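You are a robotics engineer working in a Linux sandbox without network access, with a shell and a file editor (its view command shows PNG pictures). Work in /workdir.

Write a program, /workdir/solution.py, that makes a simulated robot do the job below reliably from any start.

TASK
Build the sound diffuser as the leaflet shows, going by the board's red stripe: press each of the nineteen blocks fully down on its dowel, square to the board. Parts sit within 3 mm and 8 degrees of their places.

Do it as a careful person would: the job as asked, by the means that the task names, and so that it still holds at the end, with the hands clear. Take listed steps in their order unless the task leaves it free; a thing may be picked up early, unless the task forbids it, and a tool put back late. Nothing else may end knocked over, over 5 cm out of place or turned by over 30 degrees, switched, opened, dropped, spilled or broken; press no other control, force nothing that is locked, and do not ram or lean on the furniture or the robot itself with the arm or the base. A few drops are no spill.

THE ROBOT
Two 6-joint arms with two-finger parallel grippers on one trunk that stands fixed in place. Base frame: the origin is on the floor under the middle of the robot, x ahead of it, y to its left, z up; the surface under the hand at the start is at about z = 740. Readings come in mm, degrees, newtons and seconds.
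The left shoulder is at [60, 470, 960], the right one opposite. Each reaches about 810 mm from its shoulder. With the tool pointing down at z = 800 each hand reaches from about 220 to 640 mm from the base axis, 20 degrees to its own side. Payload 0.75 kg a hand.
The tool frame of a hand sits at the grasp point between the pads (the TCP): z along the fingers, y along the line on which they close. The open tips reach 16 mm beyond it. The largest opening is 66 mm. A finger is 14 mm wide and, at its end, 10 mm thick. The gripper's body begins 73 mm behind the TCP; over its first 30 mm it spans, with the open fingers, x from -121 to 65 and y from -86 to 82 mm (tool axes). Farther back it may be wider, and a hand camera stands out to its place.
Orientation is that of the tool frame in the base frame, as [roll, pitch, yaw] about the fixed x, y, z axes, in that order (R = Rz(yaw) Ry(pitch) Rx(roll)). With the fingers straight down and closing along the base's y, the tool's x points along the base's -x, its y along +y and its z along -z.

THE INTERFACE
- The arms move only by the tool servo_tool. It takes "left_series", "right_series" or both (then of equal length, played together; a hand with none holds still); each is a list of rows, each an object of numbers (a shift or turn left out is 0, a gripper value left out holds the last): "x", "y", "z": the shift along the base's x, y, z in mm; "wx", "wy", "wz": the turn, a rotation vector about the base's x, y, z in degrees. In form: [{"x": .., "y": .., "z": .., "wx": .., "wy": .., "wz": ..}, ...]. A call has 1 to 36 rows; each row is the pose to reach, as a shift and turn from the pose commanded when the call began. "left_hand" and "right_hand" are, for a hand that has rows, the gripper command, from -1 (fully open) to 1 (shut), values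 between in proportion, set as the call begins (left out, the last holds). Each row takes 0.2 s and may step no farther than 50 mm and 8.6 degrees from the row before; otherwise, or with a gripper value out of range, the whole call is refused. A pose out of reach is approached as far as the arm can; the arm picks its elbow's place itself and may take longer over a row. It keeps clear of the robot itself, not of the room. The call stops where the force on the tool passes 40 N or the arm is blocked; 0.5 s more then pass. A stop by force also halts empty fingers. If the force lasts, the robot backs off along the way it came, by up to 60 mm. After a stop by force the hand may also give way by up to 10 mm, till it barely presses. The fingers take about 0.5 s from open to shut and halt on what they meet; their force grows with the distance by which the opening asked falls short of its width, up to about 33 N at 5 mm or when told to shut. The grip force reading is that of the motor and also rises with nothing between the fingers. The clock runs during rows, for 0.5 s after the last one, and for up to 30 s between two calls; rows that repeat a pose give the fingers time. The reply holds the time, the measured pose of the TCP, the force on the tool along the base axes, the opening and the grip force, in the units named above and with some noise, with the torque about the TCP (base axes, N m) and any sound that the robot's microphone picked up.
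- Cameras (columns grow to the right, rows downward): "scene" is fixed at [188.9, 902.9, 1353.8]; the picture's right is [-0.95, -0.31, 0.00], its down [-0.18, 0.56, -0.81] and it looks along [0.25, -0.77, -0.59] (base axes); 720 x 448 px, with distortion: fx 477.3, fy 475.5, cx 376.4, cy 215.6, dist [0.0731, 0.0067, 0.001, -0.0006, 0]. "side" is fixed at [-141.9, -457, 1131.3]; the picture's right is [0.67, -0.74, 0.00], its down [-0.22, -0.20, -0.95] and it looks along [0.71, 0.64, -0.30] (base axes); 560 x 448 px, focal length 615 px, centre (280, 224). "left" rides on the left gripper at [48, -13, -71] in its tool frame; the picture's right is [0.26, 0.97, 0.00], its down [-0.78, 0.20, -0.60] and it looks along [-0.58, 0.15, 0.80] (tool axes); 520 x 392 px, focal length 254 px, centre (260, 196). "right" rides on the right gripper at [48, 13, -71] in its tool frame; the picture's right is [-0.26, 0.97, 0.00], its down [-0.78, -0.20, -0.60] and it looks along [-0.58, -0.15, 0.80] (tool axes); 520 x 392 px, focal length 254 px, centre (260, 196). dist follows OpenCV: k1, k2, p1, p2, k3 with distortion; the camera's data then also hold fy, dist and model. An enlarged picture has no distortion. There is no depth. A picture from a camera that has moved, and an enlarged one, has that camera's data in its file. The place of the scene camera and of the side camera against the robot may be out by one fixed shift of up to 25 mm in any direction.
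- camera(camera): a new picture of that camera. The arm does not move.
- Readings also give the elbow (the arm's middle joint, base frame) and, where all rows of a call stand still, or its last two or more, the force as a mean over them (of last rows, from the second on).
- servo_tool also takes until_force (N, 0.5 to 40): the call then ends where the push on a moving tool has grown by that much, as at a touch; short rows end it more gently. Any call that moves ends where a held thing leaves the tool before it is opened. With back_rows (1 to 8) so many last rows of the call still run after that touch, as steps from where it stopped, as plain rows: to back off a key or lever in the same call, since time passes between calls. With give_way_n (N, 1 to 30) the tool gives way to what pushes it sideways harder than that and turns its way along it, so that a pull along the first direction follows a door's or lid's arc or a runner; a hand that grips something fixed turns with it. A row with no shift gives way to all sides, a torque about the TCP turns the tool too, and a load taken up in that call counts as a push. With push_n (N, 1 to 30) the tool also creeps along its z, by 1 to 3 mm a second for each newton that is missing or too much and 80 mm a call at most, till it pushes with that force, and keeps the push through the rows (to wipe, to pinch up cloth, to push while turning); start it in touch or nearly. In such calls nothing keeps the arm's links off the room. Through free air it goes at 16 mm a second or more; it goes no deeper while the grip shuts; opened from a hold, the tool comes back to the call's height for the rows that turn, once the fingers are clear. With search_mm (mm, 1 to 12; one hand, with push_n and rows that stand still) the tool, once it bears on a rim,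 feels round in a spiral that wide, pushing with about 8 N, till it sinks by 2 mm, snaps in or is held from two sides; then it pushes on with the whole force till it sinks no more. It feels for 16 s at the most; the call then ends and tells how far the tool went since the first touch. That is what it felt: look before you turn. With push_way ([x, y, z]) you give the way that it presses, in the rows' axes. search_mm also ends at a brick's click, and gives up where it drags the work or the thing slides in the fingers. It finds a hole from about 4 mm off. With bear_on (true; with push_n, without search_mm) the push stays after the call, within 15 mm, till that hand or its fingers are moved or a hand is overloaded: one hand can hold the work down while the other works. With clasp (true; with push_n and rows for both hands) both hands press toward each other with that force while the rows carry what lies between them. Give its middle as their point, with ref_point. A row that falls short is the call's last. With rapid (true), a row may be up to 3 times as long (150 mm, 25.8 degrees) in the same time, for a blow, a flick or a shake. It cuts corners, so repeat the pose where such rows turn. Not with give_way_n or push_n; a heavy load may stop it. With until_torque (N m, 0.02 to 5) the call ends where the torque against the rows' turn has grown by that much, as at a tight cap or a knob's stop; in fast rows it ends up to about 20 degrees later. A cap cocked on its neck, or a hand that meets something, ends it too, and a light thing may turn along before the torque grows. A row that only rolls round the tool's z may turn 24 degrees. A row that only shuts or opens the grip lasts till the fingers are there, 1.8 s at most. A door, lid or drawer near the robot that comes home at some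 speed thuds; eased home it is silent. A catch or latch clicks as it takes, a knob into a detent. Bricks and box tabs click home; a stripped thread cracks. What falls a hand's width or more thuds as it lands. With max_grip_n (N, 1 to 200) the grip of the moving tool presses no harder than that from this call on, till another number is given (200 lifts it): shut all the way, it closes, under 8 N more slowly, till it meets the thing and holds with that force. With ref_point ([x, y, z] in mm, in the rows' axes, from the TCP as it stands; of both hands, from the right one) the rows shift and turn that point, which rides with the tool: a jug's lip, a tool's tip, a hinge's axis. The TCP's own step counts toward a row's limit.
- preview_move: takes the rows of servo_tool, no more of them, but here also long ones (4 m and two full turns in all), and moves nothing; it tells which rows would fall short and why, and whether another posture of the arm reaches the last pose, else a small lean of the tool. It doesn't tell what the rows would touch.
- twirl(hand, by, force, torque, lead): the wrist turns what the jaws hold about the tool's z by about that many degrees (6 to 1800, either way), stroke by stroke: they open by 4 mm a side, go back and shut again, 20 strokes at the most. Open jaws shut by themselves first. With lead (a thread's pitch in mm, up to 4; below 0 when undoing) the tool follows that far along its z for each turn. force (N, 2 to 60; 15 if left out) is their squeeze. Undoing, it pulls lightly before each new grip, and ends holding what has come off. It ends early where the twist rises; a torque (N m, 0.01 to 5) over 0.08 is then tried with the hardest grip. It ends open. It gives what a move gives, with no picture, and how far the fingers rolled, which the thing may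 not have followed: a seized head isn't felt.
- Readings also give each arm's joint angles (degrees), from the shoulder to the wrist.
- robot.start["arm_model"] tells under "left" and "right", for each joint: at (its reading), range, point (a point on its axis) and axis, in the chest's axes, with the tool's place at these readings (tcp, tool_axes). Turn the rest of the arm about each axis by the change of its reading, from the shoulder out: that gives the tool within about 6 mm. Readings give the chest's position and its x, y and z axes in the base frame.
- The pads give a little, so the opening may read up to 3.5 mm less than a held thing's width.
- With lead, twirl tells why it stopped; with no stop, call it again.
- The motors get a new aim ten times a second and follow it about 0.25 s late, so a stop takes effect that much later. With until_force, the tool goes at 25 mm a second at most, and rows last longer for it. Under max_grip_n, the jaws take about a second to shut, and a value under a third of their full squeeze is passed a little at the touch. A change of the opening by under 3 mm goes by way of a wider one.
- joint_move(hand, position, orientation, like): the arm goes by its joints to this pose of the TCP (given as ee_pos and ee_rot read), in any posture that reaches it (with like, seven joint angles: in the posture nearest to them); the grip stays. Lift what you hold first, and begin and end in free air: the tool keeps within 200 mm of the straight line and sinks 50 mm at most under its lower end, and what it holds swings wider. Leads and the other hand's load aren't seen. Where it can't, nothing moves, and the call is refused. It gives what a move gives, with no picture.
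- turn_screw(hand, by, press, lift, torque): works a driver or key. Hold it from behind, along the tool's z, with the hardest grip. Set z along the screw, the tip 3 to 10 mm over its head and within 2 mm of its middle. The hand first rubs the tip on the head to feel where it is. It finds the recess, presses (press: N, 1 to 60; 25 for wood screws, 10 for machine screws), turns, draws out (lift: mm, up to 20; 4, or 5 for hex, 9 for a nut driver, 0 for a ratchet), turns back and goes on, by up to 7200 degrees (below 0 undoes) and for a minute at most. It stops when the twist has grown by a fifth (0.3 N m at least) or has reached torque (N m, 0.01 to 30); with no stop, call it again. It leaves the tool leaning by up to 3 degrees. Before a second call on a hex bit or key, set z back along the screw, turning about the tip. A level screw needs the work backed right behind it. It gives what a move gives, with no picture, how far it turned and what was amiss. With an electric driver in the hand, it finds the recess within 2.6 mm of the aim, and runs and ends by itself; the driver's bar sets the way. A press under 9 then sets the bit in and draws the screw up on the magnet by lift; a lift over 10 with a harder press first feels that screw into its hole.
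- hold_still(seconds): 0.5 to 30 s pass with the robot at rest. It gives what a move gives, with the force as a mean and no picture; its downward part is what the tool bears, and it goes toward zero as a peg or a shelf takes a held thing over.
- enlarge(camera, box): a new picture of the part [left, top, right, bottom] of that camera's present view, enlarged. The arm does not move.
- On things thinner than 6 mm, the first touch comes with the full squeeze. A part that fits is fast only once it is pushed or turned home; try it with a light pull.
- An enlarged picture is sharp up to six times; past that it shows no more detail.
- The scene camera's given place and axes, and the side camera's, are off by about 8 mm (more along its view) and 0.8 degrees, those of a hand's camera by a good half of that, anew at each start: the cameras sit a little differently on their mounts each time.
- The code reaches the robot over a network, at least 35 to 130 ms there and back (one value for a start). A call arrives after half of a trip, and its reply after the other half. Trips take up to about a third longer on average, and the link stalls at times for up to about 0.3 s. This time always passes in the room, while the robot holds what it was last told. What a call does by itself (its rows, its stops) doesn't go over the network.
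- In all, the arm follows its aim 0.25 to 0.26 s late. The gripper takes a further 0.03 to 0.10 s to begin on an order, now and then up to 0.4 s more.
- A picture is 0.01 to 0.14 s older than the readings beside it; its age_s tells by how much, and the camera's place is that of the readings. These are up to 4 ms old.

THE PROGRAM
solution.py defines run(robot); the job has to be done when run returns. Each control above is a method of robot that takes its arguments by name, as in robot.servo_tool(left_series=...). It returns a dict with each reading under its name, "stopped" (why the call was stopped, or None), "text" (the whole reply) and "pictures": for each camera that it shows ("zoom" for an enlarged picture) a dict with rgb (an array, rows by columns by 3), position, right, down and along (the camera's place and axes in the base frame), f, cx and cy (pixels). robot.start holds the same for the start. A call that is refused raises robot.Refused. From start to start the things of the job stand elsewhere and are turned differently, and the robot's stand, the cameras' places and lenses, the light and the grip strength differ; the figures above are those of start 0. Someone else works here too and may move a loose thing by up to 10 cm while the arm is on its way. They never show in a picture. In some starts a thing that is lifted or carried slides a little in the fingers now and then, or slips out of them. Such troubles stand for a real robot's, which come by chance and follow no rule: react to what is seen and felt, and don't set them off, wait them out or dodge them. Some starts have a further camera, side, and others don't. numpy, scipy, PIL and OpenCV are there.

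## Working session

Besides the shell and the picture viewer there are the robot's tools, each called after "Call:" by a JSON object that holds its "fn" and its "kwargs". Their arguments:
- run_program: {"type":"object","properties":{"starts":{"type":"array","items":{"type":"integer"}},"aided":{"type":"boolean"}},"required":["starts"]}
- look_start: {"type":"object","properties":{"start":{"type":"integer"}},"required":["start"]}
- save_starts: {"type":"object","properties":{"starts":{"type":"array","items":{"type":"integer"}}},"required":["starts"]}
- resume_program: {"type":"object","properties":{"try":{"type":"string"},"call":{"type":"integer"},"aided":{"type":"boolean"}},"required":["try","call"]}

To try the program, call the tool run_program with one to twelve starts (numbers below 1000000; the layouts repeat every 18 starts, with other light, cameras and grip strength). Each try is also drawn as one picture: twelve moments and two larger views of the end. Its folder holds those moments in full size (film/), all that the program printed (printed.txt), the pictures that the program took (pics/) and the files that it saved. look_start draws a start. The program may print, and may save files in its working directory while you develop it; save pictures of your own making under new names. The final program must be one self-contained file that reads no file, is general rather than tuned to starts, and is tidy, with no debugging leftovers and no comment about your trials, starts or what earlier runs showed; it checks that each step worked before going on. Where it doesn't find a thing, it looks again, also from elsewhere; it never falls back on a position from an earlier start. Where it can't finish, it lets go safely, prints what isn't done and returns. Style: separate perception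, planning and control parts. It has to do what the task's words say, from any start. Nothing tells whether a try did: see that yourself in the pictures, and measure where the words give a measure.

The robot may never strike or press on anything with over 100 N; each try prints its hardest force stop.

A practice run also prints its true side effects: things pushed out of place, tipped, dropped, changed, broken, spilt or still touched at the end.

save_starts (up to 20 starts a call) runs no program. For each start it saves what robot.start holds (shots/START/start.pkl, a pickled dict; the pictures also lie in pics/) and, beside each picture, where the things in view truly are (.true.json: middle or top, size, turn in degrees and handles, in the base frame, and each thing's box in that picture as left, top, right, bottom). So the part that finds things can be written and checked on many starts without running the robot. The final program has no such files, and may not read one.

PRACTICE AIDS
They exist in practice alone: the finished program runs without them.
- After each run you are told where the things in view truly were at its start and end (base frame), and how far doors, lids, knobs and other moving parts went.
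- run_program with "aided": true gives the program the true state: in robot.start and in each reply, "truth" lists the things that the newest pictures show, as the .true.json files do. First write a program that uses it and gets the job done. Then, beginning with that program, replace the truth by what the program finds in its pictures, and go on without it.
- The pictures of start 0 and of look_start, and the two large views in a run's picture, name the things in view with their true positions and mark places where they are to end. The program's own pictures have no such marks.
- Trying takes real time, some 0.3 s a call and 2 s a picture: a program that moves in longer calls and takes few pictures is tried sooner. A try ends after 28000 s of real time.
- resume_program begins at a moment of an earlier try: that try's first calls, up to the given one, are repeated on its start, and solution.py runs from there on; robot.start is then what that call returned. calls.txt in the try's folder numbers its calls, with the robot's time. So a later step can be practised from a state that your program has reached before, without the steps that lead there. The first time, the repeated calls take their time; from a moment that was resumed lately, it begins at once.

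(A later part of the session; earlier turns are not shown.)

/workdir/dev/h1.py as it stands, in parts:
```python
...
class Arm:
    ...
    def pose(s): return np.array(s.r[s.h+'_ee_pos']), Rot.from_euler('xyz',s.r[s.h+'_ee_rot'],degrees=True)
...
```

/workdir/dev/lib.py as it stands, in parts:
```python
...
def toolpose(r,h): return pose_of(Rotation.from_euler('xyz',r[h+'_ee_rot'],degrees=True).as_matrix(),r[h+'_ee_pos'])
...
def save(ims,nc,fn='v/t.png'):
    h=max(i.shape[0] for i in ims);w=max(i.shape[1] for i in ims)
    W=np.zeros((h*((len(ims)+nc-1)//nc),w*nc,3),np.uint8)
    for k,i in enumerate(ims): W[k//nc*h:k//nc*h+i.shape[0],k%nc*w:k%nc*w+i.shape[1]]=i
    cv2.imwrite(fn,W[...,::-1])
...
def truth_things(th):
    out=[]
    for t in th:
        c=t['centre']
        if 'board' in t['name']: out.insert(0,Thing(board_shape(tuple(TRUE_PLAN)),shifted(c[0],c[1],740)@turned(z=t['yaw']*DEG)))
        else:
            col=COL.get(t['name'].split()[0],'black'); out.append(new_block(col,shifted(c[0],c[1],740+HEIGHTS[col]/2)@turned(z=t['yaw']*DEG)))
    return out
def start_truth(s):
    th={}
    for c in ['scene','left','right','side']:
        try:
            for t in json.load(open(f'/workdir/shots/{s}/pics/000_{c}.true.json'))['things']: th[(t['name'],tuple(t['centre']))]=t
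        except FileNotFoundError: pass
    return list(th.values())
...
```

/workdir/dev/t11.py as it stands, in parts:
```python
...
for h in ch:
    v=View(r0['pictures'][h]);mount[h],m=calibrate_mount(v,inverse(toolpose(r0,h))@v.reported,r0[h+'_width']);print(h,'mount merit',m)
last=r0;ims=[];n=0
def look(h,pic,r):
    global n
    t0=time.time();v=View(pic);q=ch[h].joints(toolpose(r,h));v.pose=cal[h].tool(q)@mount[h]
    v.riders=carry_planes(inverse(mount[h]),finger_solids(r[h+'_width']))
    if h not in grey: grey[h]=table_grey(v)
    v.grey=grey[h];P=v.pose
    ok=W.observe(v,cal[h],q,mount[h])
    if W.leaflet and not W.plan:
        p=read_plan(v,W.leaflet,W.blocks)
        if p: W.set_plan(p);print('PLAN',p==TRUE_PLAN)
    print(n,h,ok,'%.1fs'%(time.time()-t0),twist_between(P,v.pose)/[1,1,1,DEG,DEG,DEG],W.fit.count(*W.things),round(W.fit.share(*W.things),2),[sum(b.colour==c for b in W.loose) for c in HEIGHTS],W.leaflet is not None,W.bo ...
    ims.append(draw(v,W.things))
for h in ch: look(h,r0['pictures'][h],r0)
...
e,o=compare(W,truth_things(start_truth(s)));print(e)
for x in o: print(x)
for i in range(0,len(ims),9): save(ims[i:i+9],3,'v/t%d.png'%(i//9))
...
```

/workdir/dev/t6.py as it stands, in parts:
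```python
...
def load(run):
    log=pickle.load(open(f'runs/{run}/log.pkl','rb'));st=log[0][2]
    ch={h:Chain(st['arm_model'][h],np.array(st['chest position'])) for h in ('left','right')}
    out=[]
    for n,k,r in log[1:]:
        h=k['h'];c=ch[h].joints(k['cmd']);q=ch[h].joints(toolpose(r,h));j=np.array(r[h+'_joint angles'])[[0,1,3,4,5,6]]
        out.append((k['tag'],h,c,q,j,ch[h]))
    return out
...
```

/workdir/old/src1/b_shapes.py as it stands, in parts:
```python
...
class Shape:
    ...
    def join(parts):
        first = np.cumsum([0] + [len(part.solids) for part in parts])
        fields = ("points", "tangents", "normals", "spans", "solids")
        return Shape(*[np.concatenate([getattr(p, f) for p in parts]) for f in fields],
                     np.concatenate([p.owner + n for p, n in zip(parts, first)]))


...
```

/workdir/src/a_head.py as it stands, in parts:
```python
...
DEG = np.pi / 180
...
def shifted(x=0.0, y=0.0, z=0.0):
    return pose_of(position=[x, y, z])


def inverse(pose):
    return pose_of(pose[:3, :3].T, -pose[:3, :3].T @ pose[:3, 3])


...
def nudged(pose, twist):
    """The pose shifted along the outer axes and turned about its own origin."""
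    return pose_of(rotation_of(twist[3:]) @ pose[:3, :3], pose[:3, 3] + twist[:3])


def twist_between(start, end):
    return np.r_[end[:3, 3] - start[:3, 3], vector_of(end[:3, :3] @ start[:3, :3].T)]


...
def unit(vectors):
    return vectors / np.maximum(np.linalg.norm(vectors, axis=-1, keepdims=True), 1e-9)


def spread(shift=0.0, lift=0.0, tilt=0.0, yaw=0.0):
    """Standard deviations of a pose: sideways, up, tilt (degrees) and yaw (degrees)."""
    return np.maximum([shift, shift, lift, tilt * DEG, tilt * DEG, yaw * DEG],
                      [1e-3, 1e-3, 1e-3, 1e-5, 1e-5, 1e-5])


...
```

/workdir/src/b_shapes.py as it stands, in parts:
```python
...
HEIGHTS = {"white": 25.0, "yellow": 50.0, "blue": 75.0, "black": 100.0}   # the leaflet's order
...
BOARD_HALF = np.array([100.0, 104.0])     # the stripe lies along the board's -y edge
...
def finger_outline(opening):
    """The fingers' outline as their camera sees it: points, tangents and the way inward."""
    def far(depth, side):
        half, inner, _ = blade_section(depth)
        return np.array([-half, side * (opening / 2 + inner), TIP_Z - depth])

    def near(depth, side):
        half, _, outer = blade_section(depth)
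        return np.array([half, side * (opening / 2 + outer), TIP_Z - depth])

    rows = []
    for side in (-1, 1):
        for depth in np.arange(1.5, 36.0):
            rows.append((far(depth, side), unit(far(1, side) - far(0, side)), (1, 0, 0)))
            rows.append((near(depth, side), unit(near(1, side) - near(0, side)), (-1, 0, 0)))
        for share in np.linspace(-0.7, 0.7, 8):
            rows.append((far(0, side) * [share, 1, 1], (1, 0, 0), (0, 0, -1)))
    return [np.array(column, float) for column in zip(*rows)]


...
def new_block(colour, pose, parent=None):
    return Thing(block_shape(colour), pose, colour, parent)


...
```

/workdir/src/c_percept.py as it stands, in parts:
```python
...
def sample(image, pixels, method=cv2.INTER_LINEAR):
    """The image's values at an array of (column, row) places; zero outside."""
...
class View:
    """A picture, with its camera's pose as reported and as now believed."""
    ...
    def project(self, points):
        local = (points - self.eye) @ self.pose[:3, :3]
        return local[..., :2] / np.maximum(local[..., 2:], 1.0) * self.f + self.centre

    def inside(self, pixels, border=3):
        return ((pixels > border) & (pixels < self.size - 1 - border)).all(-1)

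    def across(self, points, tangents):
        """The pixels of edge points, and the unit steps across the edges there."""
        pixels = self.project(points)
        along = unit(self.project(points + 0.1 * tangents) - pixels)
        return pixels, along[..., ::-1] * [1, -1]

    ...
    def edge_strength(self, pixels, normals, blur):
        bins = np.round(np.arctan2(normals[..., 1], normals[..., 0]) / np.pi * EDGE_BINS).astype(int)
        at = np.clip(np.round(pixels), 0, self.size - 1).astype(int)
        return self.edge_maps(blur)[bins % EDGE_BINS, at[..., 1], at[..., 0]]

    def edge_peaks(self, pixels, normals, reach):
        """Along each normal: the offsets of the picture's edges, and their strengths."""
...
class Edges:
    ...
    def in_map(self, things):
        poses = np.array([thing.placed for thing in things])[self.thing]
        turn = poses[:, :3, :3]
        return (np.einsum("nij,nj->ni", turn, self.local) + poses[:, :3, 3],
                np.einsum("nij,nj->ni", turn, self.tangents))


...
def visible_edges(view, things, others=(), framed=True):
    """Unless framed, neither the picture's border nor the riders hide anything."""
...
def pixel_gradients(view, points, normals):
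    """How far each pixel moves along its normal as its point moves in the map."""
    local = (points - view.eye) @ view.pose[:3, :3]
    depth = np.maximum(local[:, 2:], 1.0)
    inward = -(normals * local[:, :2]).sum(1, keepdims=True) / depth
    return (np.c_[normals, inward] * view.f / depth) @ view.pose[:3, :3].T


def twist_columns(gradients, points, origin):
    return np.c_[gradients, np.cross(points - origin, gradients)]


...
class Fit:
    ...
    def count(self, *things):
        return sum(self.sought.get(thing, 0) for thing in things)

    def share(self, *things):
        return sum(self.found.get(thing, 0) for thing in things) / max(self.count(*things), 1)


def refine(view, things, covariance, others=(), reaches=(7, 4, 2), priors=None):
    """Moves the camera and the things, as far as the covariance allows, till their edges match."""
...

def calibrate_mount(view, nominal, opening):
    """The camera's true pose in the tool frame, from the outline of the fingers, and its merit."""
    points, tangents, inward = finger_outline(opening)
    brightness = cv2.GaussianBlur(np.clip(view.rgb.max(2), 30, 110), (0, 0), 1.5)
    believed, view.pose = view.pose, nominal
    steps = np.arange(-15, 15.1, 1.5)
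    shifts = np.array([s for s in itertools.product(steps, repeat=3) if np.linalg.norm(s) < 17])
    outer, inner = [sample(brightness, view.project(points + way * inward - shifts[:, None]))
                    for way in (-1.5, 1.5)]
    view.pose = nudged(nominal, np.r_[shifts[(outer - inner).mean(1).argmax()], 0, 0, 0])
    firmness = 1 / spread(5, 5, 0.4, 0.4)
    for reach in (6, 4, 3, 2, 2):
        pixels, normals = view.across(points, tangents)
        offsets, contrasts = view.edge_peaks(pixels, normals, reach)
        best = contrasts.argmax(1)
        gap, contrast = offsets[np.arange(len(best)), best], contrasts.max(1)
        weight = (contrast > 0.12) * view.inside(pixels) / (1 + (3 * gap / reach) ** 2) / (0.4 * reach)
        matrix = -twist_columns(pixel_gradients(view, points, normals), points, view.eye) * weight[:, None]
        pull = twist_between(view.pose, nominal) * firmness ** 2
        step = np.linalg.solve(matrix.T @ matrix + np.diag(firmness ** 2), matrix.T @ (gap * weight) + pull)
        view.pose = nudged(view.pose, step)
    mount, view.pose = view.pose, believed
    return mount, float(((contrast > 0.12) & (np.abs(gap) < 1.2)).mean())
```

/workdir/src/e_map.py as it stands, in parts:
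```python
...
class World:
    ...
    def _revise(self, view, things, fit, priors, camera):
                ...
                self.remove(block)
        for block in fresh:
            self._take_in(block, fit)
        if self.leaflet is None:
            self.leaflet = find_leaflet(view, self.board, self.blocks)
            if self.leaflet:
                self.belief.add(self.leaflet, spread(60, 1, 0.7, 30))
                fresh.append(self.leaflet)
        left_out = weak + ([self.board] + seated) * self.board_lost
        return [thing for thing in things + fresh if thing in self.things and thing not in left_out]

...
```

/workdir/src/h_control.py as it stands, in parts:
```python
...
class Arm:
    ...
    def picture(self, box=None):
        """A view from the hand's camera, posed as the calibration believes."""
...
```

```bash
cd /workdir && sed -i 's/left_out = weak + (\[self.board\] + seated) \* self.board_lost/left_out = weak + ([self.board] + seated if self.board_lost else [])/' src/e_map.py && python3 dev/t11.py 006 3
```

```text
left mount merit 0.6025641025641025
right mount merit 0.8653846153846154
0 left False 0.1s [0. 0. 0. 0. 0. 0.] 0 0.0 [0, 0, 0, 0] False False
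1 right False 0.1s [0. 0. 0. 0. 0. 0.] 0 0.0 [0, 0, 0, 0] False False
2 right False 0.1s [0. 0. 0. 0. 0. 0.] 0 0.0 [0, 0, 0, 0] False False
3 right False 0.1s [0. 0. 0. 0. 0. 0.] 0 0.0 [0, 0, 0, 0] False False
4 right False 0.1s [0. 0. 0. 0. 0. 0.] 0 0.0 [0, 0, 0, 0] False False
5 right False 0.1s [0. 0. 0. 0. 0. 0.] 0 0.0 [0, 0, 0, 0] False False
6 right True 1.3s [ 2.85  3.59 -1.14  1.96 -2.13 -0.54] 541 0.95 [0, 1, 3, 0] False False
7 right True 0.7s [ 4.34 -1.07  0.61 -0.02 -0.16  1.4 ] 550 0.93 [0, 2, 3, 0] False False
8 right True 0.7s [-7.42 -0.69 -0.75  0.08  0.21 -2.77] 609 0.92 [0, 2, 3, 0] False False
9 right True 0.9s [-2.19  5.95  2.36  1.09  2.2  -0.61] 417 0.84 [2, 2, 3, 0] False False
10 right True 1.8s [-1.34  3.06  0.82  0.19  0.49 -1.26] 594 0.94 [2, 2, 3, 0] False False
11 right True 0.6s [-0.48  1.26  0.44  0.54 -0.17 -0.32] 121 0.99 [2, 2, 3, 0] False False
12 right True 0.5s [-0.25  1.14 -0.44  0.05  0.06 -0.05] 558 0.93 [2, 2, 3, 0] False False
13 right True 0.7s [-0.08 -0.34  0.04 -0.03  0.03  0.11] 435 0.88 [3, 2, 3, 0] False False
14 right True 0.6s [ 0.04 -0.09  0.14  0.05  0.04  0.02] 421 0.9 [3, 2, 3, 0] False False
15 right True 0.7s [-0.01 -0.02 -0.12 -0.02  0.03  0.  ] 440 0.85 [3, 2, 3, 0] False False
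16 left False 0.1s [0. 0. 0. 0. 0. 0.] 0 0.0 [3, 2, 3, 0] False False
17 left False 0.1s [0. 0. 0. 0. 0. 0.] 0 0.0 [3, 2, 3, 0] False False
18 left False 0.1s [0. 0. 0. 0. 0. 0.] 0 0.0 [3, 2, 3, 0] False False
19 left False 0.1s [0. 0. 0. 0. 0. 0.] 0 0.0 [3, 2, 3, 0] False False
20 left True 1.5s [-0.62  3.02 -0.14  3.73 -0.68  0.85] 434 0.88 [4, 2, 3, 0] False False
21 left True 2.1s [ 0.44  0.55  0.83  0.06 -0.34 -0.07] 471 0.92 [5, 4, 3, 0] False False
PLAN True
22 left True 1.3s [-2.21  1.58  1.52  0.85  0.38 -0.51] 927 0.88 [5, 5, 4, 2] True False
23 left True 0.6s [-0.09 -0.06  0.83  0.03 -0.24 -0.01] 479 0.87 [5, 5, 4, 2] True False
24 left True 0.4s [ 0.05 -0.16  0.11 -0.03 -0.04  0.03] 405 0.9 [5, 5, 4, 2] True False
25 left True 0.6s [-0.41  0.42 -0.37  0.14  0.18 -0.04] 457 0.89 [5, 4, 4, 2] True False
26 left True 1.1s [ 0.59  0.62 -0.04 -0.35  0.01 -0.13] 998 0.86 [5, 4, 4, 3] True False
27 left True 0.8s [ 0.43  0.25 -0.64 -0.21  0.06  0.35] 864 0.85 [5, 4, 5, 3] True False
28 left True 0.5s [-0.49 -1.13  0.83  0.04  0.06 -0.26] 714 0.92 [5, 4, 5, 3] True False
29 left True 2.2s [ 0.13 -0.1   0.18  0.12  0.11 -0.02] 945 0.88 [5, 4, 5, 3] True False
30 left True 2.3s [-0.11 -0.45 -0.56  0.07 -0.18  0.11] 758 0.93 [5, 4, 5, 3] True False
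31 left True 2.2s [-0.07 -0.19  0.21 -0.1  -0.02  0.05] 736 0.93 [5, 4, 5, 3] True False
32 left True 3.0s [ 0.01  0.29  0.25  0.1   0.02 -0.04] 786 0.93 [5, 4, 5, 3] True False
33 left True 0.7s [ 0.56  0.61  0.21 -0.2   0.1   0.05] 1187 0.86 [5, 4, 5, 3] True False
34 left True 0.8s [ 0.05 -0.14 -0.73  0.15 -0.04  0.02] 799 0.88 [5, 4, 5, 3] True False
35 left True 1.7s [ 0.75  1.59  0.79 -0.22 -0.03  0.03] 799 0.9 [5, 5, 5, 3] True False
36 left True 0.4s [ 0.15 -1.86 -0.27  0.22  0.01 -0.13] 787 0.89 [5, 4, 5, 3] True False
37 left True 1.1s [ 0.02  0.36  0.31 -0.02  0.05 -0.01] 667 0.88 [5, 4, 5, 3] True False
38 left True 1.1s [ 0.09 -0.19 -0.13 -0.02 -0.04 -0.  ] 615 0.88 [5, 4, 5, 3] True False
39 left True 1.0s [-0.09  0.08  0.08  0.07  0.02 -0.01] 683 0.9 [5, 4, 5, 3] True False
40 left True 1.0s [ 0.71  0.35  0.21  0.02 -0.03 -0.02] 605 0.92 [5, 4, 5, 3] True False
41 left True 0.6s [-1.21  0.07 -0.73  0.    0.04  0.12] 1185 0.89 [5, 4, 5, 3] True False
42 left True 2.5s [ 1.12 -0.53  0.58 -0.02 -0.   -0.  ] 665 0.9 [5, 4, 5, 3] True False
43 left True 0.6s [-0.29  0.14  0.25 -0.03 -0.05 -0.1 ] 734 0.89 [5, 4, 5, 3] True False
44 left True 0.9s [-0.67 -0.67 -0.25 -0.07 -0.07 -0.  ] 766 0.85 [5, 4, 5, 3] True False
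45 left True 0.9s [ 0.29  0.11 -0.24 -0.02  0.04  0.05] 709 0.83 [5, 4, 5, 3] True False
46 left True 1.1s [-0.45  0.36 -0.26  0.15  0.03 -0.04] 780 0.85 [5, 4, 5, 3] True False
47 left True 0.7s [ 1.57  2.11  0.39 -0.26 -0.04  0.17] 132 0.94 [5, 4, 5, 3] True False
48 left True 1.0s [-0.36 -1.91  0.29  0.23  0.16 -0.29] 1234 0.86 [4, 4, 5, 3] True False
49 left True 2.4s [ 0.35 -0.25 -0.33 -0.08 -0.1   0.2 ] 688 0.87 [4, 4, 5, 3] True False
50 left True 0.6s [ 0.2   0.17  0.13  0.16  0.04 -0.03] 749 0.9 [4, 4, 5, 3] True False
51 left True 0.5s [ 0.47  1.18  0.35 -0.12 -0.15  0.07] 32 0.92 [4, 4, 5, 3] True False
52 left True 0.6s [-0.08  0.22 -0.05 -0.06 -0.    0.03] 28 0.93 [4, 4, 5, 3] True False
53 left True 0.6s [-0.09 -0.07  0.01 -0.07 -0.   -0.  ] 34 0.86 [4, 4, 5, 3] True False
[-1.45  6.26  0.6  -0.1  -0.06  0.98]
('blue', array([-0.2, -2.5]), np.float64(0.1))
('blue', array([ 1. , -3.1]), np.float64(-0.9))
('blue', array([ 0.3, -2.2]), np.float64(0.6))
('yellow', array([-0.7, -2.3]), np.float64(0.4))
('white', array([-1. , -1.9]), np.float64(-0.1))
('white', array([-1.5, -3.1]), np.float64(-0.8))
('white', array([0.1, 0.5]), np.float64(0.1))
('yellow', array([0.1, 1.4]), np.float64(-0.2))
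('white', array([-0.2,  0.7]), np.float64(0.1))
('black', array([476., 278.]))
('black', array([536., 272.]))
('blue', array([0.3, 3.1]), np.float64(-0.7))
('yellow', array([-0.1,  2.6]), np.float64(-0.3))
('black', array([531., -26.]))
('blue', array([1.7, 2. ]), np.float64(-0.0))
('yellow', array([0.8, 1.4]), np.float64(-0.6))
```

```bash
cd /workdir && python3 - <<'EOF'
import cv2,numpy as np
a=cv2.imread('v/t2.png');cv2.imwrite('v/t.png',a)
EOF
```

```text
(no output)
```

View /workdir/v/t.png

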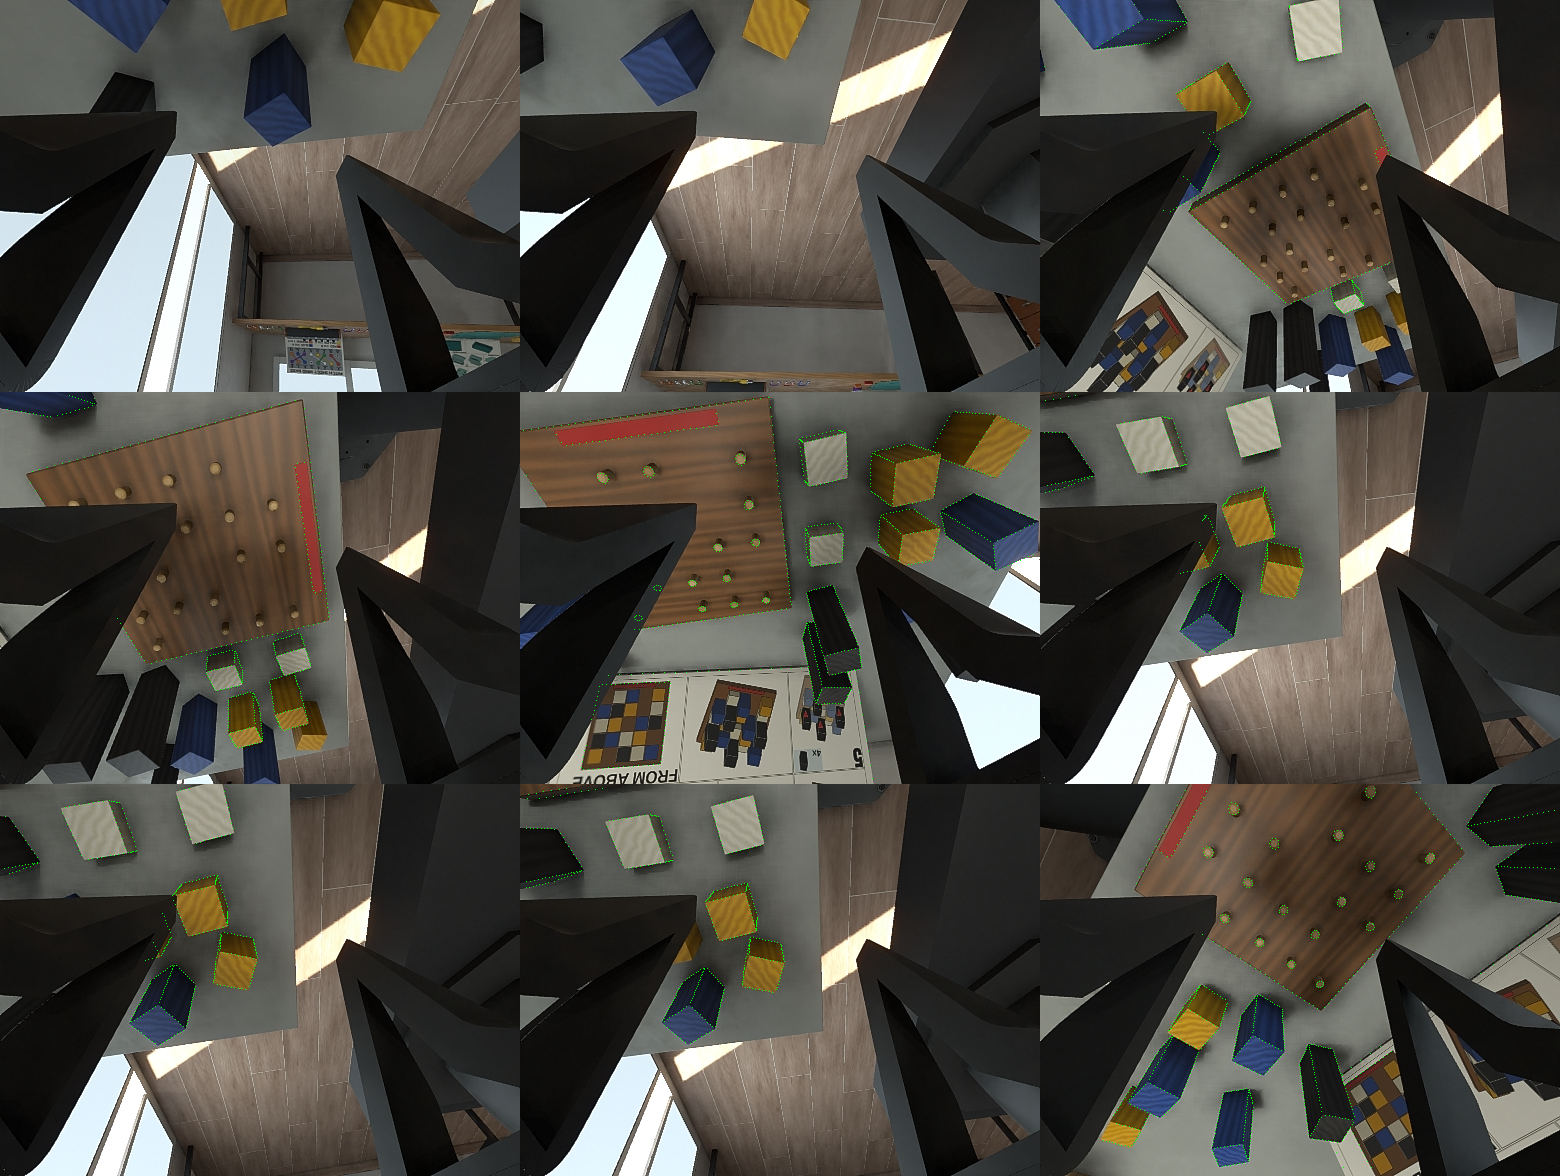

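```bash
cd /workdir && python3 - <<'EOF'
exec(open('dev/lib.py').read())
for t in start_truth(3)[:6]: print(t)
print(json.load(open('shots/3/pics/000_left.json')))
for run,s in (('006',3),('006',8),('004',2),('005',2)):
    L=pickle.load(open(f'runs/{run}_start{s}/log.pkl','rb'));r0=L[0][2]
    for h in ('left','right'):
        pics=[r0['pictures'][h]];last=r0
        for name,k,r in L[1:]:
            if name=='camera' and k['camera']==h and last[h+'_width']>65: pics.append(r['pictures'][h])
            elif 'left_ee_pos' in r: last=r
        nominal=inverse(toolpose(r0,h))@View(pics[0]).reported
        for sub in (pics[:1],pics[:4],pics[4:8],pics[8:12],pics[12:20],pics):
            if not sub: continue
            v=View(dict(sub[0],rgb=np.mean([p['rgb'] for p in sub],0)))
            m,merit=calibrate_mount(v,nominal,r0[h+'_width'])
            print(run,s,h,len(sub),twist_between(nominal,m)/[1,1,1,DEG,DEG,DEG],round(merit,2))
EOF
```

```text
{'name': 'diffuser board', 'centre': [371.0, 133.0, 755.0], 'size': [200.0, 208.0, 31.0], 'yaw': -88.0, 'tilt': 0, 'foot_top_z': [740.0, 771.0], 'box': [222, 250, 309, 289]}
{'name': 'short diffuser block', 'centre': [392.0, 275.0, 752.0], 'size': [34.0, 34.0, 25.0], 'yaw': -88.0, 'tilt': 0, 'foot_top_z': [740.0, 765.0], 'box': [238, 280, 254, 296]}
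{'name': 'short diffuser block', 'centre': [314.0, -108.0, 752.0], 'size': [34.0, 34.0, 25.0], 'yaw': -89.0, 'tilt': 0, 'foot_top_z': [740.0, 765.0], 'box': [294, 234, 307, 246]}
{'name': 'short diffuser block', 'centre': [309.0, 272.0, 752.0], 'size': [34.0, 34.0, 25.0], 'yaw': -173.0, 'tilt': 0, 'foot_top_z': [740.0, 765.0], 'box': [273, 282, 287, 298]}
{'name': 'short diffuser block', 'centre': [296.0, -215.0, 752.0], 'size': [34.0, 34.0, 25.0], 'yaw': -2.0, 'tilt': 0, 'foot_top_z': [740.0, 765.0], 'box': [305, 224, 317, 236]}
{'name': 'short diffuser block', 'centre': [289.0, -43.0, 752.0], 'size': [34.0, 34.0, 25.0], 'yaw': 162.0, 'tilt': 0, 'foot_top_z': [740.0, 765.0], 'box': [298, 241, 314, 254]}
{'position': [295.0, 69.3, 1088.5], 'right': [-0.2528, 0.9674, 0.015], 'down': [0.7818, 0.195, 0.5923], 'along': [0.5701, 0.1615, -0.8055], 'f': 254.1, 'cx': 260.0, 'cy': 196.0, 'age_s': 0.036}
006 3 left 1 [-7.76  4.64  3.2   0.02 -0.24  0.88] 0.6
006 3 left 4 [-9.39 -1.05  9.91  0.6  -0.68 -0.2 ] 0.66
006 3 left 4 [-4.97  1.31 -4.51  0.46 -0.73  0.09] 1.0
006 3 left 4 [-5.03  1.39 -4.59  0.51 -0.68  0.11] 0.99
006 3 left 8 [-4.98  1.34 -4.56  0.48 -0.71  0.1 ] 1.0
006 3 left 39 [-4.99  1.39 -4.55  0.5  -0.7   0.12] 1.0
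006 3 right 1 [-2.76 -0.7  -0.24 -0.71 -0.44  0.07] 0.87
006 3 right 4 [-2.74 -0.85 -0.23 -0.78 -0.45  0.02] 1.0
006 3 right 4 [-2.71 -0.87 -0.24 -0.78 -0.47  0.02] 0.99
006 3 right 4 [-2.71 -0.87 -0.25 -0.79 -0.48  0.01] 1.0
006 3 right 3 [-2.73 -0.94 -0.33 -0.81 -0.46 -0.01] 0.88
006 3 right 15 [-2.7  -0.9  -0.24 -0.8  -0.48  0.01] 1.0
006 8 left 1 [-2.96  0.82  4.74  0.62 -0.39 -0.18] 0.93
006 8 left 4 [-3.03  0.87  4.73  0.61 -0.32 -0.16] 1.0
006 8 left 4 [-3.07  0.64  4.84  0.52 -0.33 -0.25] 1.0
006 8 left 4 [-3.03  0.92  4.71  0.65 -0.32 -0.15] 0.96
006 8 left 8 [-3.07  0.66  4.74  0.55 -0.31 -0.25] 1.0
006 8 left 39 [-3.04  0.78  4.76  0.59 -0.33 -0.2 ] 1.0
006 8 right 1 [ 4.51 -2.57 -2.14 -0.48  0.24  0.17] 0.93
006 8 right 4 [ 4.49 -2.63 -2.2  -0.5   0.27  0.14] 1.0
006 8 right 4 [ 4.55 -2.55 -2.07 -0.46  0.2   0.15] 0.9
006 8 right 4 [ 4.51 -2.59 -2.16 -0.49  0.24  0.17] 1.0
006 8 right 3 [ 4.54 -2.72 -2.32 -0.52  0.24  0.11] 0.96
006 8 right 15 [ 4.51 -2.61 -2.17 -0.49  0.24  0.15] 1.0
004 2 left 1 [ 1.74  0.3  -5.92  0.71  0.14 -0.11] 0.8
004 2 left 4 [ 1.79  0.41 -5.99  0.76  0.11 -0.1 ] 1.0
004 2 left 4 [ 1.83  0.39 -5.98  0.77  0.08 -0.12] 1.0
004 2 left 4 [ 1.85  0.36 -5.95  0.76  0.07 -0.14] 1.0
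004 2 left 1 [ 1.74  0.43 -5.96  0.77  0.15 -0.09] 0.95
004 2 left 13 [ 1.82  0.41 -5.97  0.77  0.09 -0.11] 1.0
004 2 right 1 [ 2.4   2.96 -0.92 -0.31 -0.24 -0.98] 0.85
004 2 right 3 [ 2.46  2.91 -0.92 -0.34 -0.27 -1.  ] 0.87
004 2 right 3 [ 2.46  2.91 -0.92 -0.34 -0.27 -1.  ] 0.87
005 2 left 1 [ 1.74  0.3  -5.92  0.71  0.14 -0.11] 0.8
005 2 left 2 [ 1.78  0.45 -6.01  0.77  0.13 -0.08] 0.96
005 2 left 2 [ 1.78  0.45 -6.01  0.77  0.13 -0.08] 0.96
005 2 right 1 [ 2.4   2.96 -0.92 -0.31 -0.24 -0.98] 0.85
005 2 right 4 [ 2.41  2.84 -0.69 -0.31 -0.25 -1.05] 0.88
005 2 right 4 [ 2.41  2.84 -0.69 -0.31 -0.25 -1.05] 0.88
```

```bash
cd /workdir && python3 - <<'EOF'
import re
s=open('src/c_percept.py').read()
i=s.index('def calibrate_mount')
s=s[:i]+'''def fit_fingers(view, nominal, outline):
    """Moves the camera in the tool frame till the fingers' outline matches; gives the share that does."""
    points, tangents, _ = outline
    firmness = np.diag(spread(5, 5, 0.4, 0.4) ** -2)
    for reach in (6, 4, 3, 2, 2):
        pixels, normals = view.across(points, tangents)
        offsets, contrasts = view.edge_peaks(pixels, normals, reach)
        gap, contrast = offsets[np.arange(len(points)), contrasts.argmax(1)], contrasts.max(1)
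        weight = (contrast > 0.12) * view.inside(pixels) / (1 + (3 * gap / reach) ** 2) / (0.4 * reach)
        matrix = -twist_columns(pixel_gradients(view, points, normals), points, view.eye) * weight[:, None]
        pull = firmness @ twist_between(view.pose, nominal)
        view.pose = nudged(view.pose, np.linalg.solve(matrix.T @ matrix + firmness, matrix.T @ (gap * weight) + pull))
    return float(((contrast > 0.12) & (np.abs(gap) < 1.2)).mean())


def calibrate_mount(pictures, nominal, opening):
    """The camera's true pose in the tool frame, and its merit.

    In the mean of pictures from several places, the fingers alone stay sharp.
    """
    view = View(dict(pictures[0], rgb=np.mean([picture["rgb"] for picture in pictures], 0)))
    points, tangents, inward = outline = finger_outline(opening)
    view.pose = nominal
    shifts = np.array([s for s in itertools.product(np.arange(-15, 15.1, 1.5), repeat=3) if np.linalg.norm(s) < 17])
    brightness = cv2.GaussianBlur(np.clip(view.rgb.max(2), 30, 70), (0, 0), 1.5)
    outer, inner = [sample(brightness, view.project(points + way * inward - shifts[:, None])) for way in (-1.2, 1.2)]
    scores = (outer - inner).mean(1) / 40 + view.edge_strength(
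        *view.across(points - shifts[:, None], tangents), 3).mean(1)
    tries = []
    for _ in range(8):
        shift = shifts[scores.argmax()]
        scores[np.linalg.norm(shifts - shift, axis=1) < 4] = -np.inf
        view.pose = shifted(*shift) @ nominal
        tries.append((fit_fingers(view, nominal, outline), view.pose))
    merit, mount = max(tries, key=lambda entry: entry[0])
    return mount, merit
'''
open('src/c_percept.py','w').write(s)
EOF
python3 - <<'EOF'
exec(open('/workdir/dev/lib.py').read())
for run,s in (('006',3),('006',8),('004',2)):
    L=pickle.load(open(f'/workdir/runs/{run}_start{s}/log.pkl','rb'));r0=L[0][2]
    for h in ('left','right'):
        pics=[r0['pictures'][h]];last=r0
        for name,k,r in L[1:]:
            if name=='camera' and k['camera']==h and last[h+'_width']>65: pics.append(r['pictures'][h])
            elif 'left_ee_pos' in r: last=r
        nominal=inverse(toolpose(r0,h))@View(pics[0]).reported
        for sub in (pics[:1],pics[:4],pics[4:8]):
            if not sub: continue
            t=time.time();m,merit=calibrate_mount(sub,nominal,r0[h+'_width'])
            print(run,s,h,len(sub),twist_between(nominal,m)/[1,1,1,DEG,DEG,DEG],round(merit,2),round(time.time()-t,1))
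for s,h,P,m0 in pickle.load(open('/workdir/dev/startposes.pkl','rb')):
    r0=pickle.load(open(f'/workdir/shots/{s}/start.pkl','rb'));nominal=inverse(toolpose(r0,h))@View(r0['pictures'][h]).reported
    m,merit=calibrate_mount([r0['pictures'][h]],nominal,r0[h+'_width']);print(s,h[0],round(merit,2),np.linalg.norm((m-m0)[:3,3]).round(1),end=' | ')
EOF
```

```text
006 3 left 1 [-9.86 -2.2   8.82  0.54 -0.71 -1.08] 0.74 1.4
006 3 left 4 [-4.93  1.52 -4.56  0.53 -0.72  0.18] 0.94 0.5
006 3 left 4 [-4.97  1.31 -4.51  0.46 -0.73  0.09] 1.0 0.6
006 3 right 1 [-4.97 -4.48  7.09 -0.36 -0.39 -1.05] 0.89 0.6
006 3 right 4 [-2.74 -0.85 -0.23 -0.78 -0.45  0.02] 1.0 0.5
006 3 right 4 [-2.71 -0.87 -0.24 -0.78 -0.47  0.02] 0.99 0.5
006 8 left 1 [-2.95  0.8   4.73  0.61 -0.39 -0.19] 0.94 0.6
006 8 left 4 [-3.03  0.87  4.73  0.61 -0.32 -0.16] 1.0 0.8
006 8 left 4 [-3.07  0.64  4.84  0.52 -0.33 -0.25] 1.0 0.5
006 8 right 1 [ 4.51 -2.57 -2.14 -0.48  0.24  0.17] 0.93 0.5
006 8 right 4 [ 4.49 -2.63 -2.2  -0.5   0.27  0.14] 1.0 0.5
006 8 right 4 [ 4.55 -2.56 -2.07 -0.46  0.2   0.15] 0.9 0.5
004 2 left 1 [ 1.74  0.3  -5.92  0.71  0.14 -0.11] 0.8 0.5
004 2 left 4 [ 1.79  0.41 -5.99  0.76  0.11 -0.1 ] 1.0 0.5
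004 2 left 4 [ 1.83  0.39 -5.98  0.77  0.08 -0.12] 1.0 0.6
004 2 right 1 [ 3.85  5.18 -7.3  -1.11  0.06 -0.27] 0.95 0.5
004 2 right 3 [ 3.83  5.14 -7.25 -1.11  0.07 -0.29] 0.99 0.5
0 l 0.81 0.7 | 0 r 0.85 9.1 | 1 l 0.9 1.3 | 1 r 0.87 0.3 | 2 l 0.8 0.8 | 2 r 0.95 6.7 | 3 l 0.74 7.5 | 3 r 0.89 8.8 | 4 l 0.92 0.8 | 4 r 0.88 0.2 | 5 l 0.85 1.3 | 5 r 0.83 8.6 | 6 l 0.8 8.2 | 6 r 0.88 0.9 | 7 l 0.85 0.5 | 7 r 0.88 0.6 | 8 l 0.94 0.6 | 8 r 0.93 0.4 | 9 l 0.62 10.4 | 9 r 0.87 0.9 | 10 l 0.8 8.9 | 10 r 0.93 0.5 | 11 l 0.9 1.9 | 11 r 0.86 0.6 | 12 l 0.67 9.0 | 12 r 0.96 0.7 | 13 l 0.88 9.7 | 13 r 0.87 1.1 | 14 l 0.87 0.8 | 14 r 0.9 1.6 | 15 l 0.82 6.8 | 15 r 0.99 1.0 | 16 l 0.87 0.9 | 16 r 0.87 0.6 | 17 l 0.92 8.1 | 17 r 0.96 1.1 | 
```

```bash
cd /workdir && python3 - <<'EOF'
exec(open('/workdir/dev/lib.py').read())
ims=[]
for run,s,h,sl,alt in (('004',2,'right',slice(0,3),[2.46,2.91,-.92,-.34,-.27,-1.]),('006',3,'left',slice(0,4),[-9.86,-2.2,8.82,.54,-.71,-1.08]),('006',3,'right',slice(0,6),[-4.97,-4.48,7.09,-.36,-.39,-1.05])):
    L=pickle.load(open(f'/workdir/runs/{run}_start{s}/log.pkl','rb'));r0=L[0][2]
    pics=[r0['pictures'][h]];last=r0
    for name,k,r in L[1:]:
        if name=='camera' and k['camera']==h and last[h+'_width']>65: pics.append(r['pictures'][h])
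        elif 'left_ee_pos' in r: last=r
    nominal=inverse(toolpose(r0,h))@View(pics[0]).reported
    m,merit=calibrate_mount(pics[sl],nominal,r0[h+'_width'])
    v=View(dict(pics[0],rgb=np.mean([p['rgb'] for p in pics[sl]],0)))
    im=cv2.resize(np.clip(v.rgb*1.8,0,255).astype(np.uint8),None,fx=2,fy=2,interpolation=cv2.INTER_CUBIC)
    for P,c in ((m,(0,255,0)),(nudged(nominal,np.array(alt)*[1,1,1,DEG,DEG,DEG]),(255,0,0))):
        v.pose=P
        for p in v.project(finger_outline(r0[h+'_width'])[0]): cv2.circle(im,tuple(np.round(p*2+.5).astype(int)),1,c,-1)
    ims.append(im[150:560])
save(ims,1)
EOF
```

```text
(no output)
```

View /workdir/v/t.png

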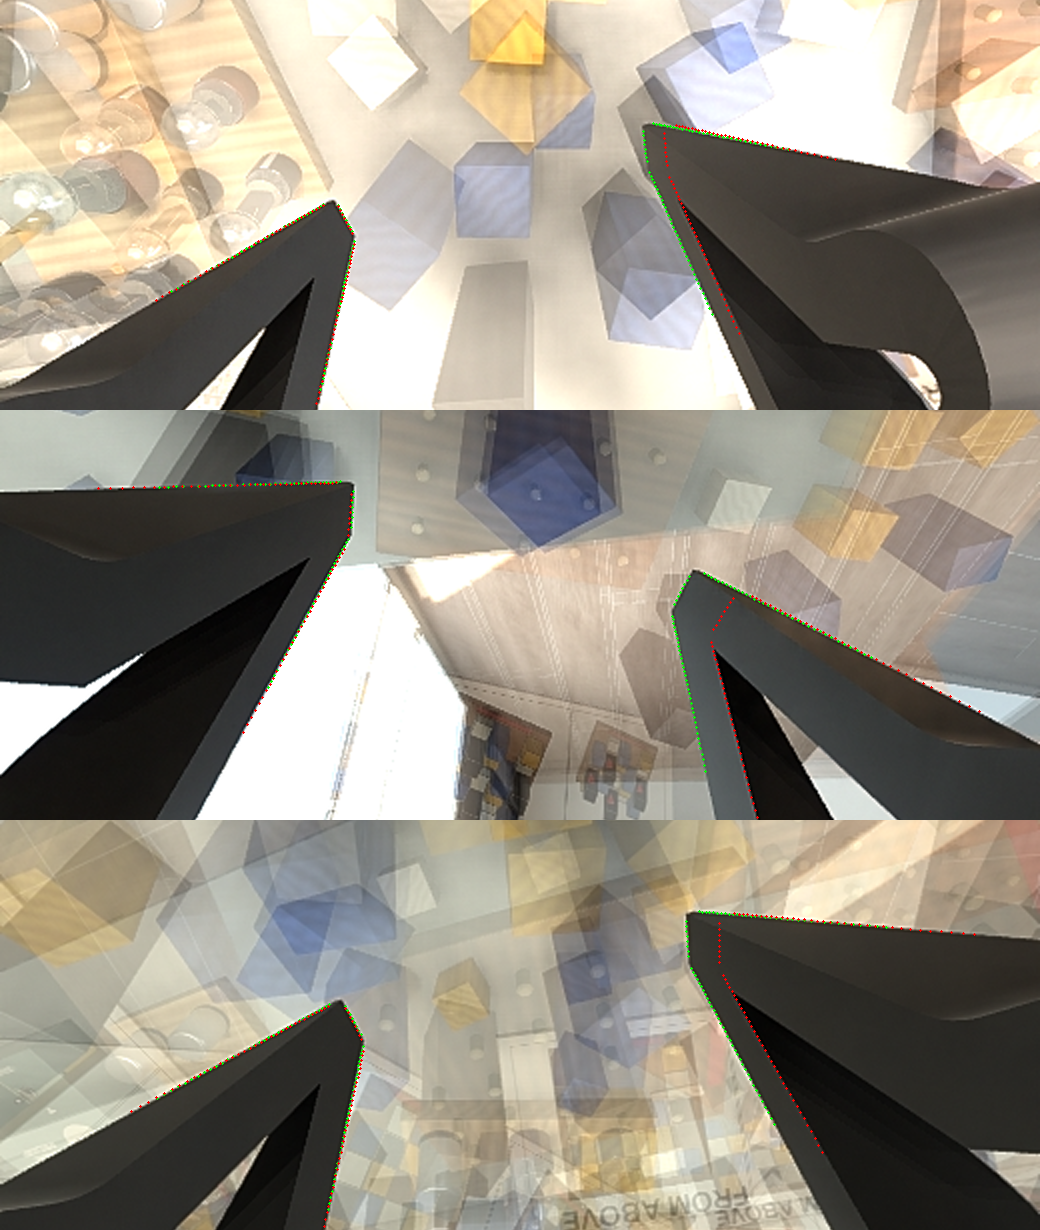

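```bash
cd /workdir && sed -i 's/for share in np.linspace(-0.7, 0.7, 8):/for share in np.linspace(-0.7, 0.7, 30):/' src/b_shapes.py && python3 - <<'EOF'
s=open('dev/t11.py').read()
s=s.replace("""    v=View(r0['pictures'][h]);mount[h],m=calibrate_mount(v,inverse(toolpose(r0,h))@v.reported,r0[h+'_width']);print(h,'mount merit',m)""",
"""    pics=[r0['pictures'][h]]+[r['pictures'][h] for n,k,r in L[1:] if n=='camera' and k['camera']==h][:6]
    v=View(pics[0]);mount[h],m=calibrate_mount(pics,inverse(toolpose(r0,h))@v.reported,r0[h+'_width']);print(h,'mount merit',m)""")
s=s.replace("    print(n,h,ok","    if len(sys.argv)>3 or (ok and W.fit.share(*W.things)<.85) or [sum(b.colour==c for b in W.loose) for c in HEIGHTS]!=cnt: print(n,h,ok").replace("t0=time.time();","t0=time.time();cnt=[sum(b.colour==c for b in W.loose) for c in HEIGHTS];").replace("W.board_lost);n+=1","W.board_lost)\n    n+=1")
s=s.replace("for x in o: print(x)","print(' '.join('%s%s%s'%(x[0][:3],x[1],x[2] if len(x)>2 else '') for x in o))")
open('dev/t11.py','w').write(s)
EOF
python3 dev/t11.py 006 3; python3 dev/t11.py 006 8
```

```text
left mount merit 1.0
right mount merit 1.0
6 right True 1.3s [ 2.9   3.6  -1.09  1.96 -2.15 -0.55] 601 0.93 [0, 2, 3, 0] False False
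9 right True 1.0s [-3.82  7.32  2.75  0.75  2.49 -0.28] 418 0.82 [2, 2, 3, 0] False False
13 right True 0.7s [-0.12 -0.32  0.04 -0.03 -0.01  0.12] 435 0.87 [3, 2, 3, 0] False False
15 right True 0.8s [-0.01 -0.04 -0.11 -0.02  0.03  0.  ] 440 0.85 [3, 2, 3, 0] False False
20 left True 1.2s [-3.49  5.83 -8.08  3.64 -0.01  0.39] 418 0.9 [4, 2, 3, 0] False False
21 left True 1.8s [-0.06  0.54 -0.12 -0.06 -0.27 -0.38] 465 0.92 [5, 4, 3, 0] False False
22 left True 1.2s [-0.33 -0.69  1.51  1.33 -0.17 -0.61] 825 0.89 [5, 5, 4, 2] False False
26 left True 1.1s [ 0.38  1.02 -0.04 -0.33  0.02 -0.17] 754 0.9 [5, 5, 4, 3] False False
27 left True 0.8s [ 0.64 -0.68 -0.52 -0.17  0.05  0.49] 793 0.92 [5, 5, 5, 3] False False
PLAN True
[-1.78  6.78  0.51 -0.1  -0.02  1.13]
blu[-0.7 -2.5]-0.1 blu[ 0.7 -3.5]-0.9 blu[ 0.  -2.4]0.5 yel[-0.6 -3.6]-0.3 yel[-1.  -2.5]0.2 whi[-1.5 -2.1]-0.1 whi[-1.5 -1.1]-0.5 whi[-2.2 -3.4]-0.8 whi[0.2 0.5]0.1 yel[0.1 1.3]-0.2 yel[0.9 1.4]-0.7 whi[-0.1  0.7]0.0 bla[476. 278.] bla[536. 271.] blu[0.4 3.1]-0.8 yel[-0.   2.6]-0.3 bla[531. -27.] blu[1.8 2. ]-0.1
left mount merit 1.0
right mount merit 1.0
0 left True 2.9s [ 1.23  4.03  0.38  1.77 -0.67  0.13] 1036 0.89 [4, 3, 2, 1] False False
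PLAN True
3 right True 1.1s [ 0.17 -4.05 -0.31 -1.82  0.57  1.8 ] 640 0.91 [5, 4, 2, 1] True False
4 right True 1.2s [-0.47  1.1   0.41  0.03  0.14 -0.43] 1142 0.85 [5, 4, 2, 2] True False
6 right True 0.8s [-0.45 -2.47  1.2   0.05 -0.11 -0.24] 869 0.87 [5, 4, 3, 2] True False
10 right True 1.1s [-0.5  -0.88  0.37 -0.05  0.08 -0.06] 1155 0.85 [5, 4, 4, 2] True False
16 left True 0.8s [ 4.93  1.53 -1.23 -0.12  0.27 -0.35] 341 0.92 [5, 5, 5, 2] True False
33 left True 0.7s [ 0.11  0.6   0.08 -0.04  0.04  0.15] 790 0.82 [5, 5, 5, 2] True False
34 left True 1.6s [ 1.36  1.53 -0.02 -0.11  0.12 -0.01] 641 0.9 [5, 5, 5, 3] True False
[ 2.67  4.62  0.42 -0.06 -0.07 -0.25]
bla[646. 324.] blu[ 1.9 -3. ]0.1 blu[-3.1  2.6]1.1 yel[ 1.7 -3.3]0.2 yel[-3.8  0.5]0.8 yel[-3.3  1.8]0.2 whi[ 0.2 -3. ]0.3 whi[ 0.9 -3.2]0.8 whi[-2.5 -0.7]0.2 whi[-2.3  1.1]0.8 yel[ 2.9 -4.5]1.6 whi[ 2.6 -4.3]0.6 bla[ 506. -157.] blu[ 5.5 -3.1]1.1 blu[ 3.4 -2.3]1.6 blu[-1.1  4.7]0.9 yel[-5.   1.6]0.4 bla[514. 321.]
```

```bash
cd /workdir && cat >> dev/t11.py <<'EOF'
pickle.dump((views,W.board.pose,[(b.colour,b.pose) for b in W.loose]),open(f'dev/views{s}.pkl','wb'))
EOF
sed -i 's/^last=r0;ims=\[\];n=0/last=r0;ims=[];n=0;views=[]/; s/^    ims.append(draw(v,W.things))/    ims.append(draw(v,W.things));views.extend([(pic,v.pose,v.riders,h,q)]*int(ok))/' dev/t11.py && python3 dev/t11.py 006 3 >/dev/null & 
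cd /workdir && sleep 1 && python3 dev/t11.py 006 8 > /dev/null; wait; cat > dev/t12.py <<'EOF'
exec(open('dev/lib.py').read())
from collections import defaultdict
for s in (3,8):
    views,bp,bl=pickle.load(open(f'dev/views{s}.pkl','rb'));th=truth_things(start_truth(s));M=th[0].pose@inverse(bp)
    oth=[new_block(c,M@p) for c,p in bl if c=='black'];S=defaultdict(list);C=[]
    for pic,P,riders,h,q in views:
        v=View(pic);v.pose=M@P;v.riders=riders;T=truth_things(start_truth(s))
        f=refine(v,T,np.diag(np.concatenate([spread(10,10,3,3)]+[spread(.2,0,0,.3)]*len(T))**2),oth,(7,4,2,2))
        if sum(f.count(t)>25 for t in T)<5: continue
        e=visible_edges(v,T,oth);pts,tan=e.in_map(T);px,nm=v.across(pts,tan);off,con=v.edge_peaks(px,nm,2.5)
        b=con.argmax(1);gap=off[np.arange(len(b)),b];good=con.max(1)>.08;G=pixel_gradients(v,pts,nm)
        for k,t in enumerate(T):
            for i in np.flatnonzero((e.thing==k)&good):
                l=e.local[i]
                if t.colour:
                    name=t.colour+(' vert' if abs(e.tangents[i,2])>.5 else ' top' if l[2]>0 else ' foot')
                    out=np.where(np.abs(l[:2])>16.9,np.sign(l[:2]),0)
                else:
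                    if l[2]>25: name='dowel';c=np.round((l[:2]-[0,4])/36)*36+[0,4];out=unit(l[:2]-c);S['pitch'].append((G[i]@t.pose[:3,:2]@c/72,gap[i]))
                    elif abs(l[0])<61 and -102<l[1]<-90: name='stripe'+('end' if abs(l[0])>59.9 else '');out=np.array([np.sign(l[0]),0]) if abs(l[0])>59.9 else np.array([0,1.])
                    else: name='board'+(' vert' if abs(e.tangents[i,2])>.5 else ' top' if l[2]>9 else ' foot');out=np.where(np.abs(l[:2])>BOARD_HALF-.1,np.sign(l[:2]),0)
                S[name].append((G[i]@t.pose[:3,:2]@out,gap[i]))
    for k,a in sorted(S.items()):
        a=np.array(a);w=np.abs(a[:,0])>.3;print(s,k.ljust(12),len(a),'mm %.2f'%np.median(a[w,1]/a[w,0]),'px %.2f'%np.median(a[w,1]*np.sign(a[w,0])))
EOF
python3 dev/t12.py
```

```text
3 blue foot    1025 mm -0.28 px -0.24
3 blue top     2206 mm -0.13 px -0.11
3 blue vert    3024 mm -0.19 px -0.24
3 board foot   238 mm -0.36 px -0.35
3 board top    1746 mm -0.07 px -0.07
3 board vert   42 mm -0.30 px -0.48
3 dowel        2784 mm -0.11 px -0.12
3 pitch        2784 mm -0.00 px -0.00
3 stripe       155 mm 0.23 px 0.26
3 stripeend    33 mm 0.08 px 0.11
3 white foot   662 mm -0.14 px -0.13
3 white top    2142 mm -0.08 px -0.08
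3 white vert   718 mm -0.18 px -0.22
3 yellow foot  861 mm -0.18 px -0.15
3 yellow top   2292 mm -0.09 px -0.08
3 yellow vert  1807 mm -0.13 px -0.18
8 blue foot    927 mm -0.43 px -0.34
8 blue top     1743 mm -0.12 px -0.10
8 blue vert    2936 mm -0.21 px -0.24
8 board foot   890 mm -0.36 px -0.32
8 board top    1955 mm -0.15 px -0.13
8 board vert   95 mm -0.09 px -0.09
8 dowel        2749 mm -0.07 px -0.06
8 pitch        2749 mm 0.04 px 0.03
8 stripe       474 mm 0.50 px 0.46
8 stripeend    35 mm -0.05 px -0.05
8 white foot   806 mm -0.31 px -0.28
8 white top    2962 mm -0.03 px -0.02
8 white vert   808 mm -0.25 px -0.30
8 yellow foot  1275 mm -0.31 px -0.26
8 yellow top   2624 mm -0.05 px -0.06
8 yellow vert  2394 mm -0.23 px -0.30
```

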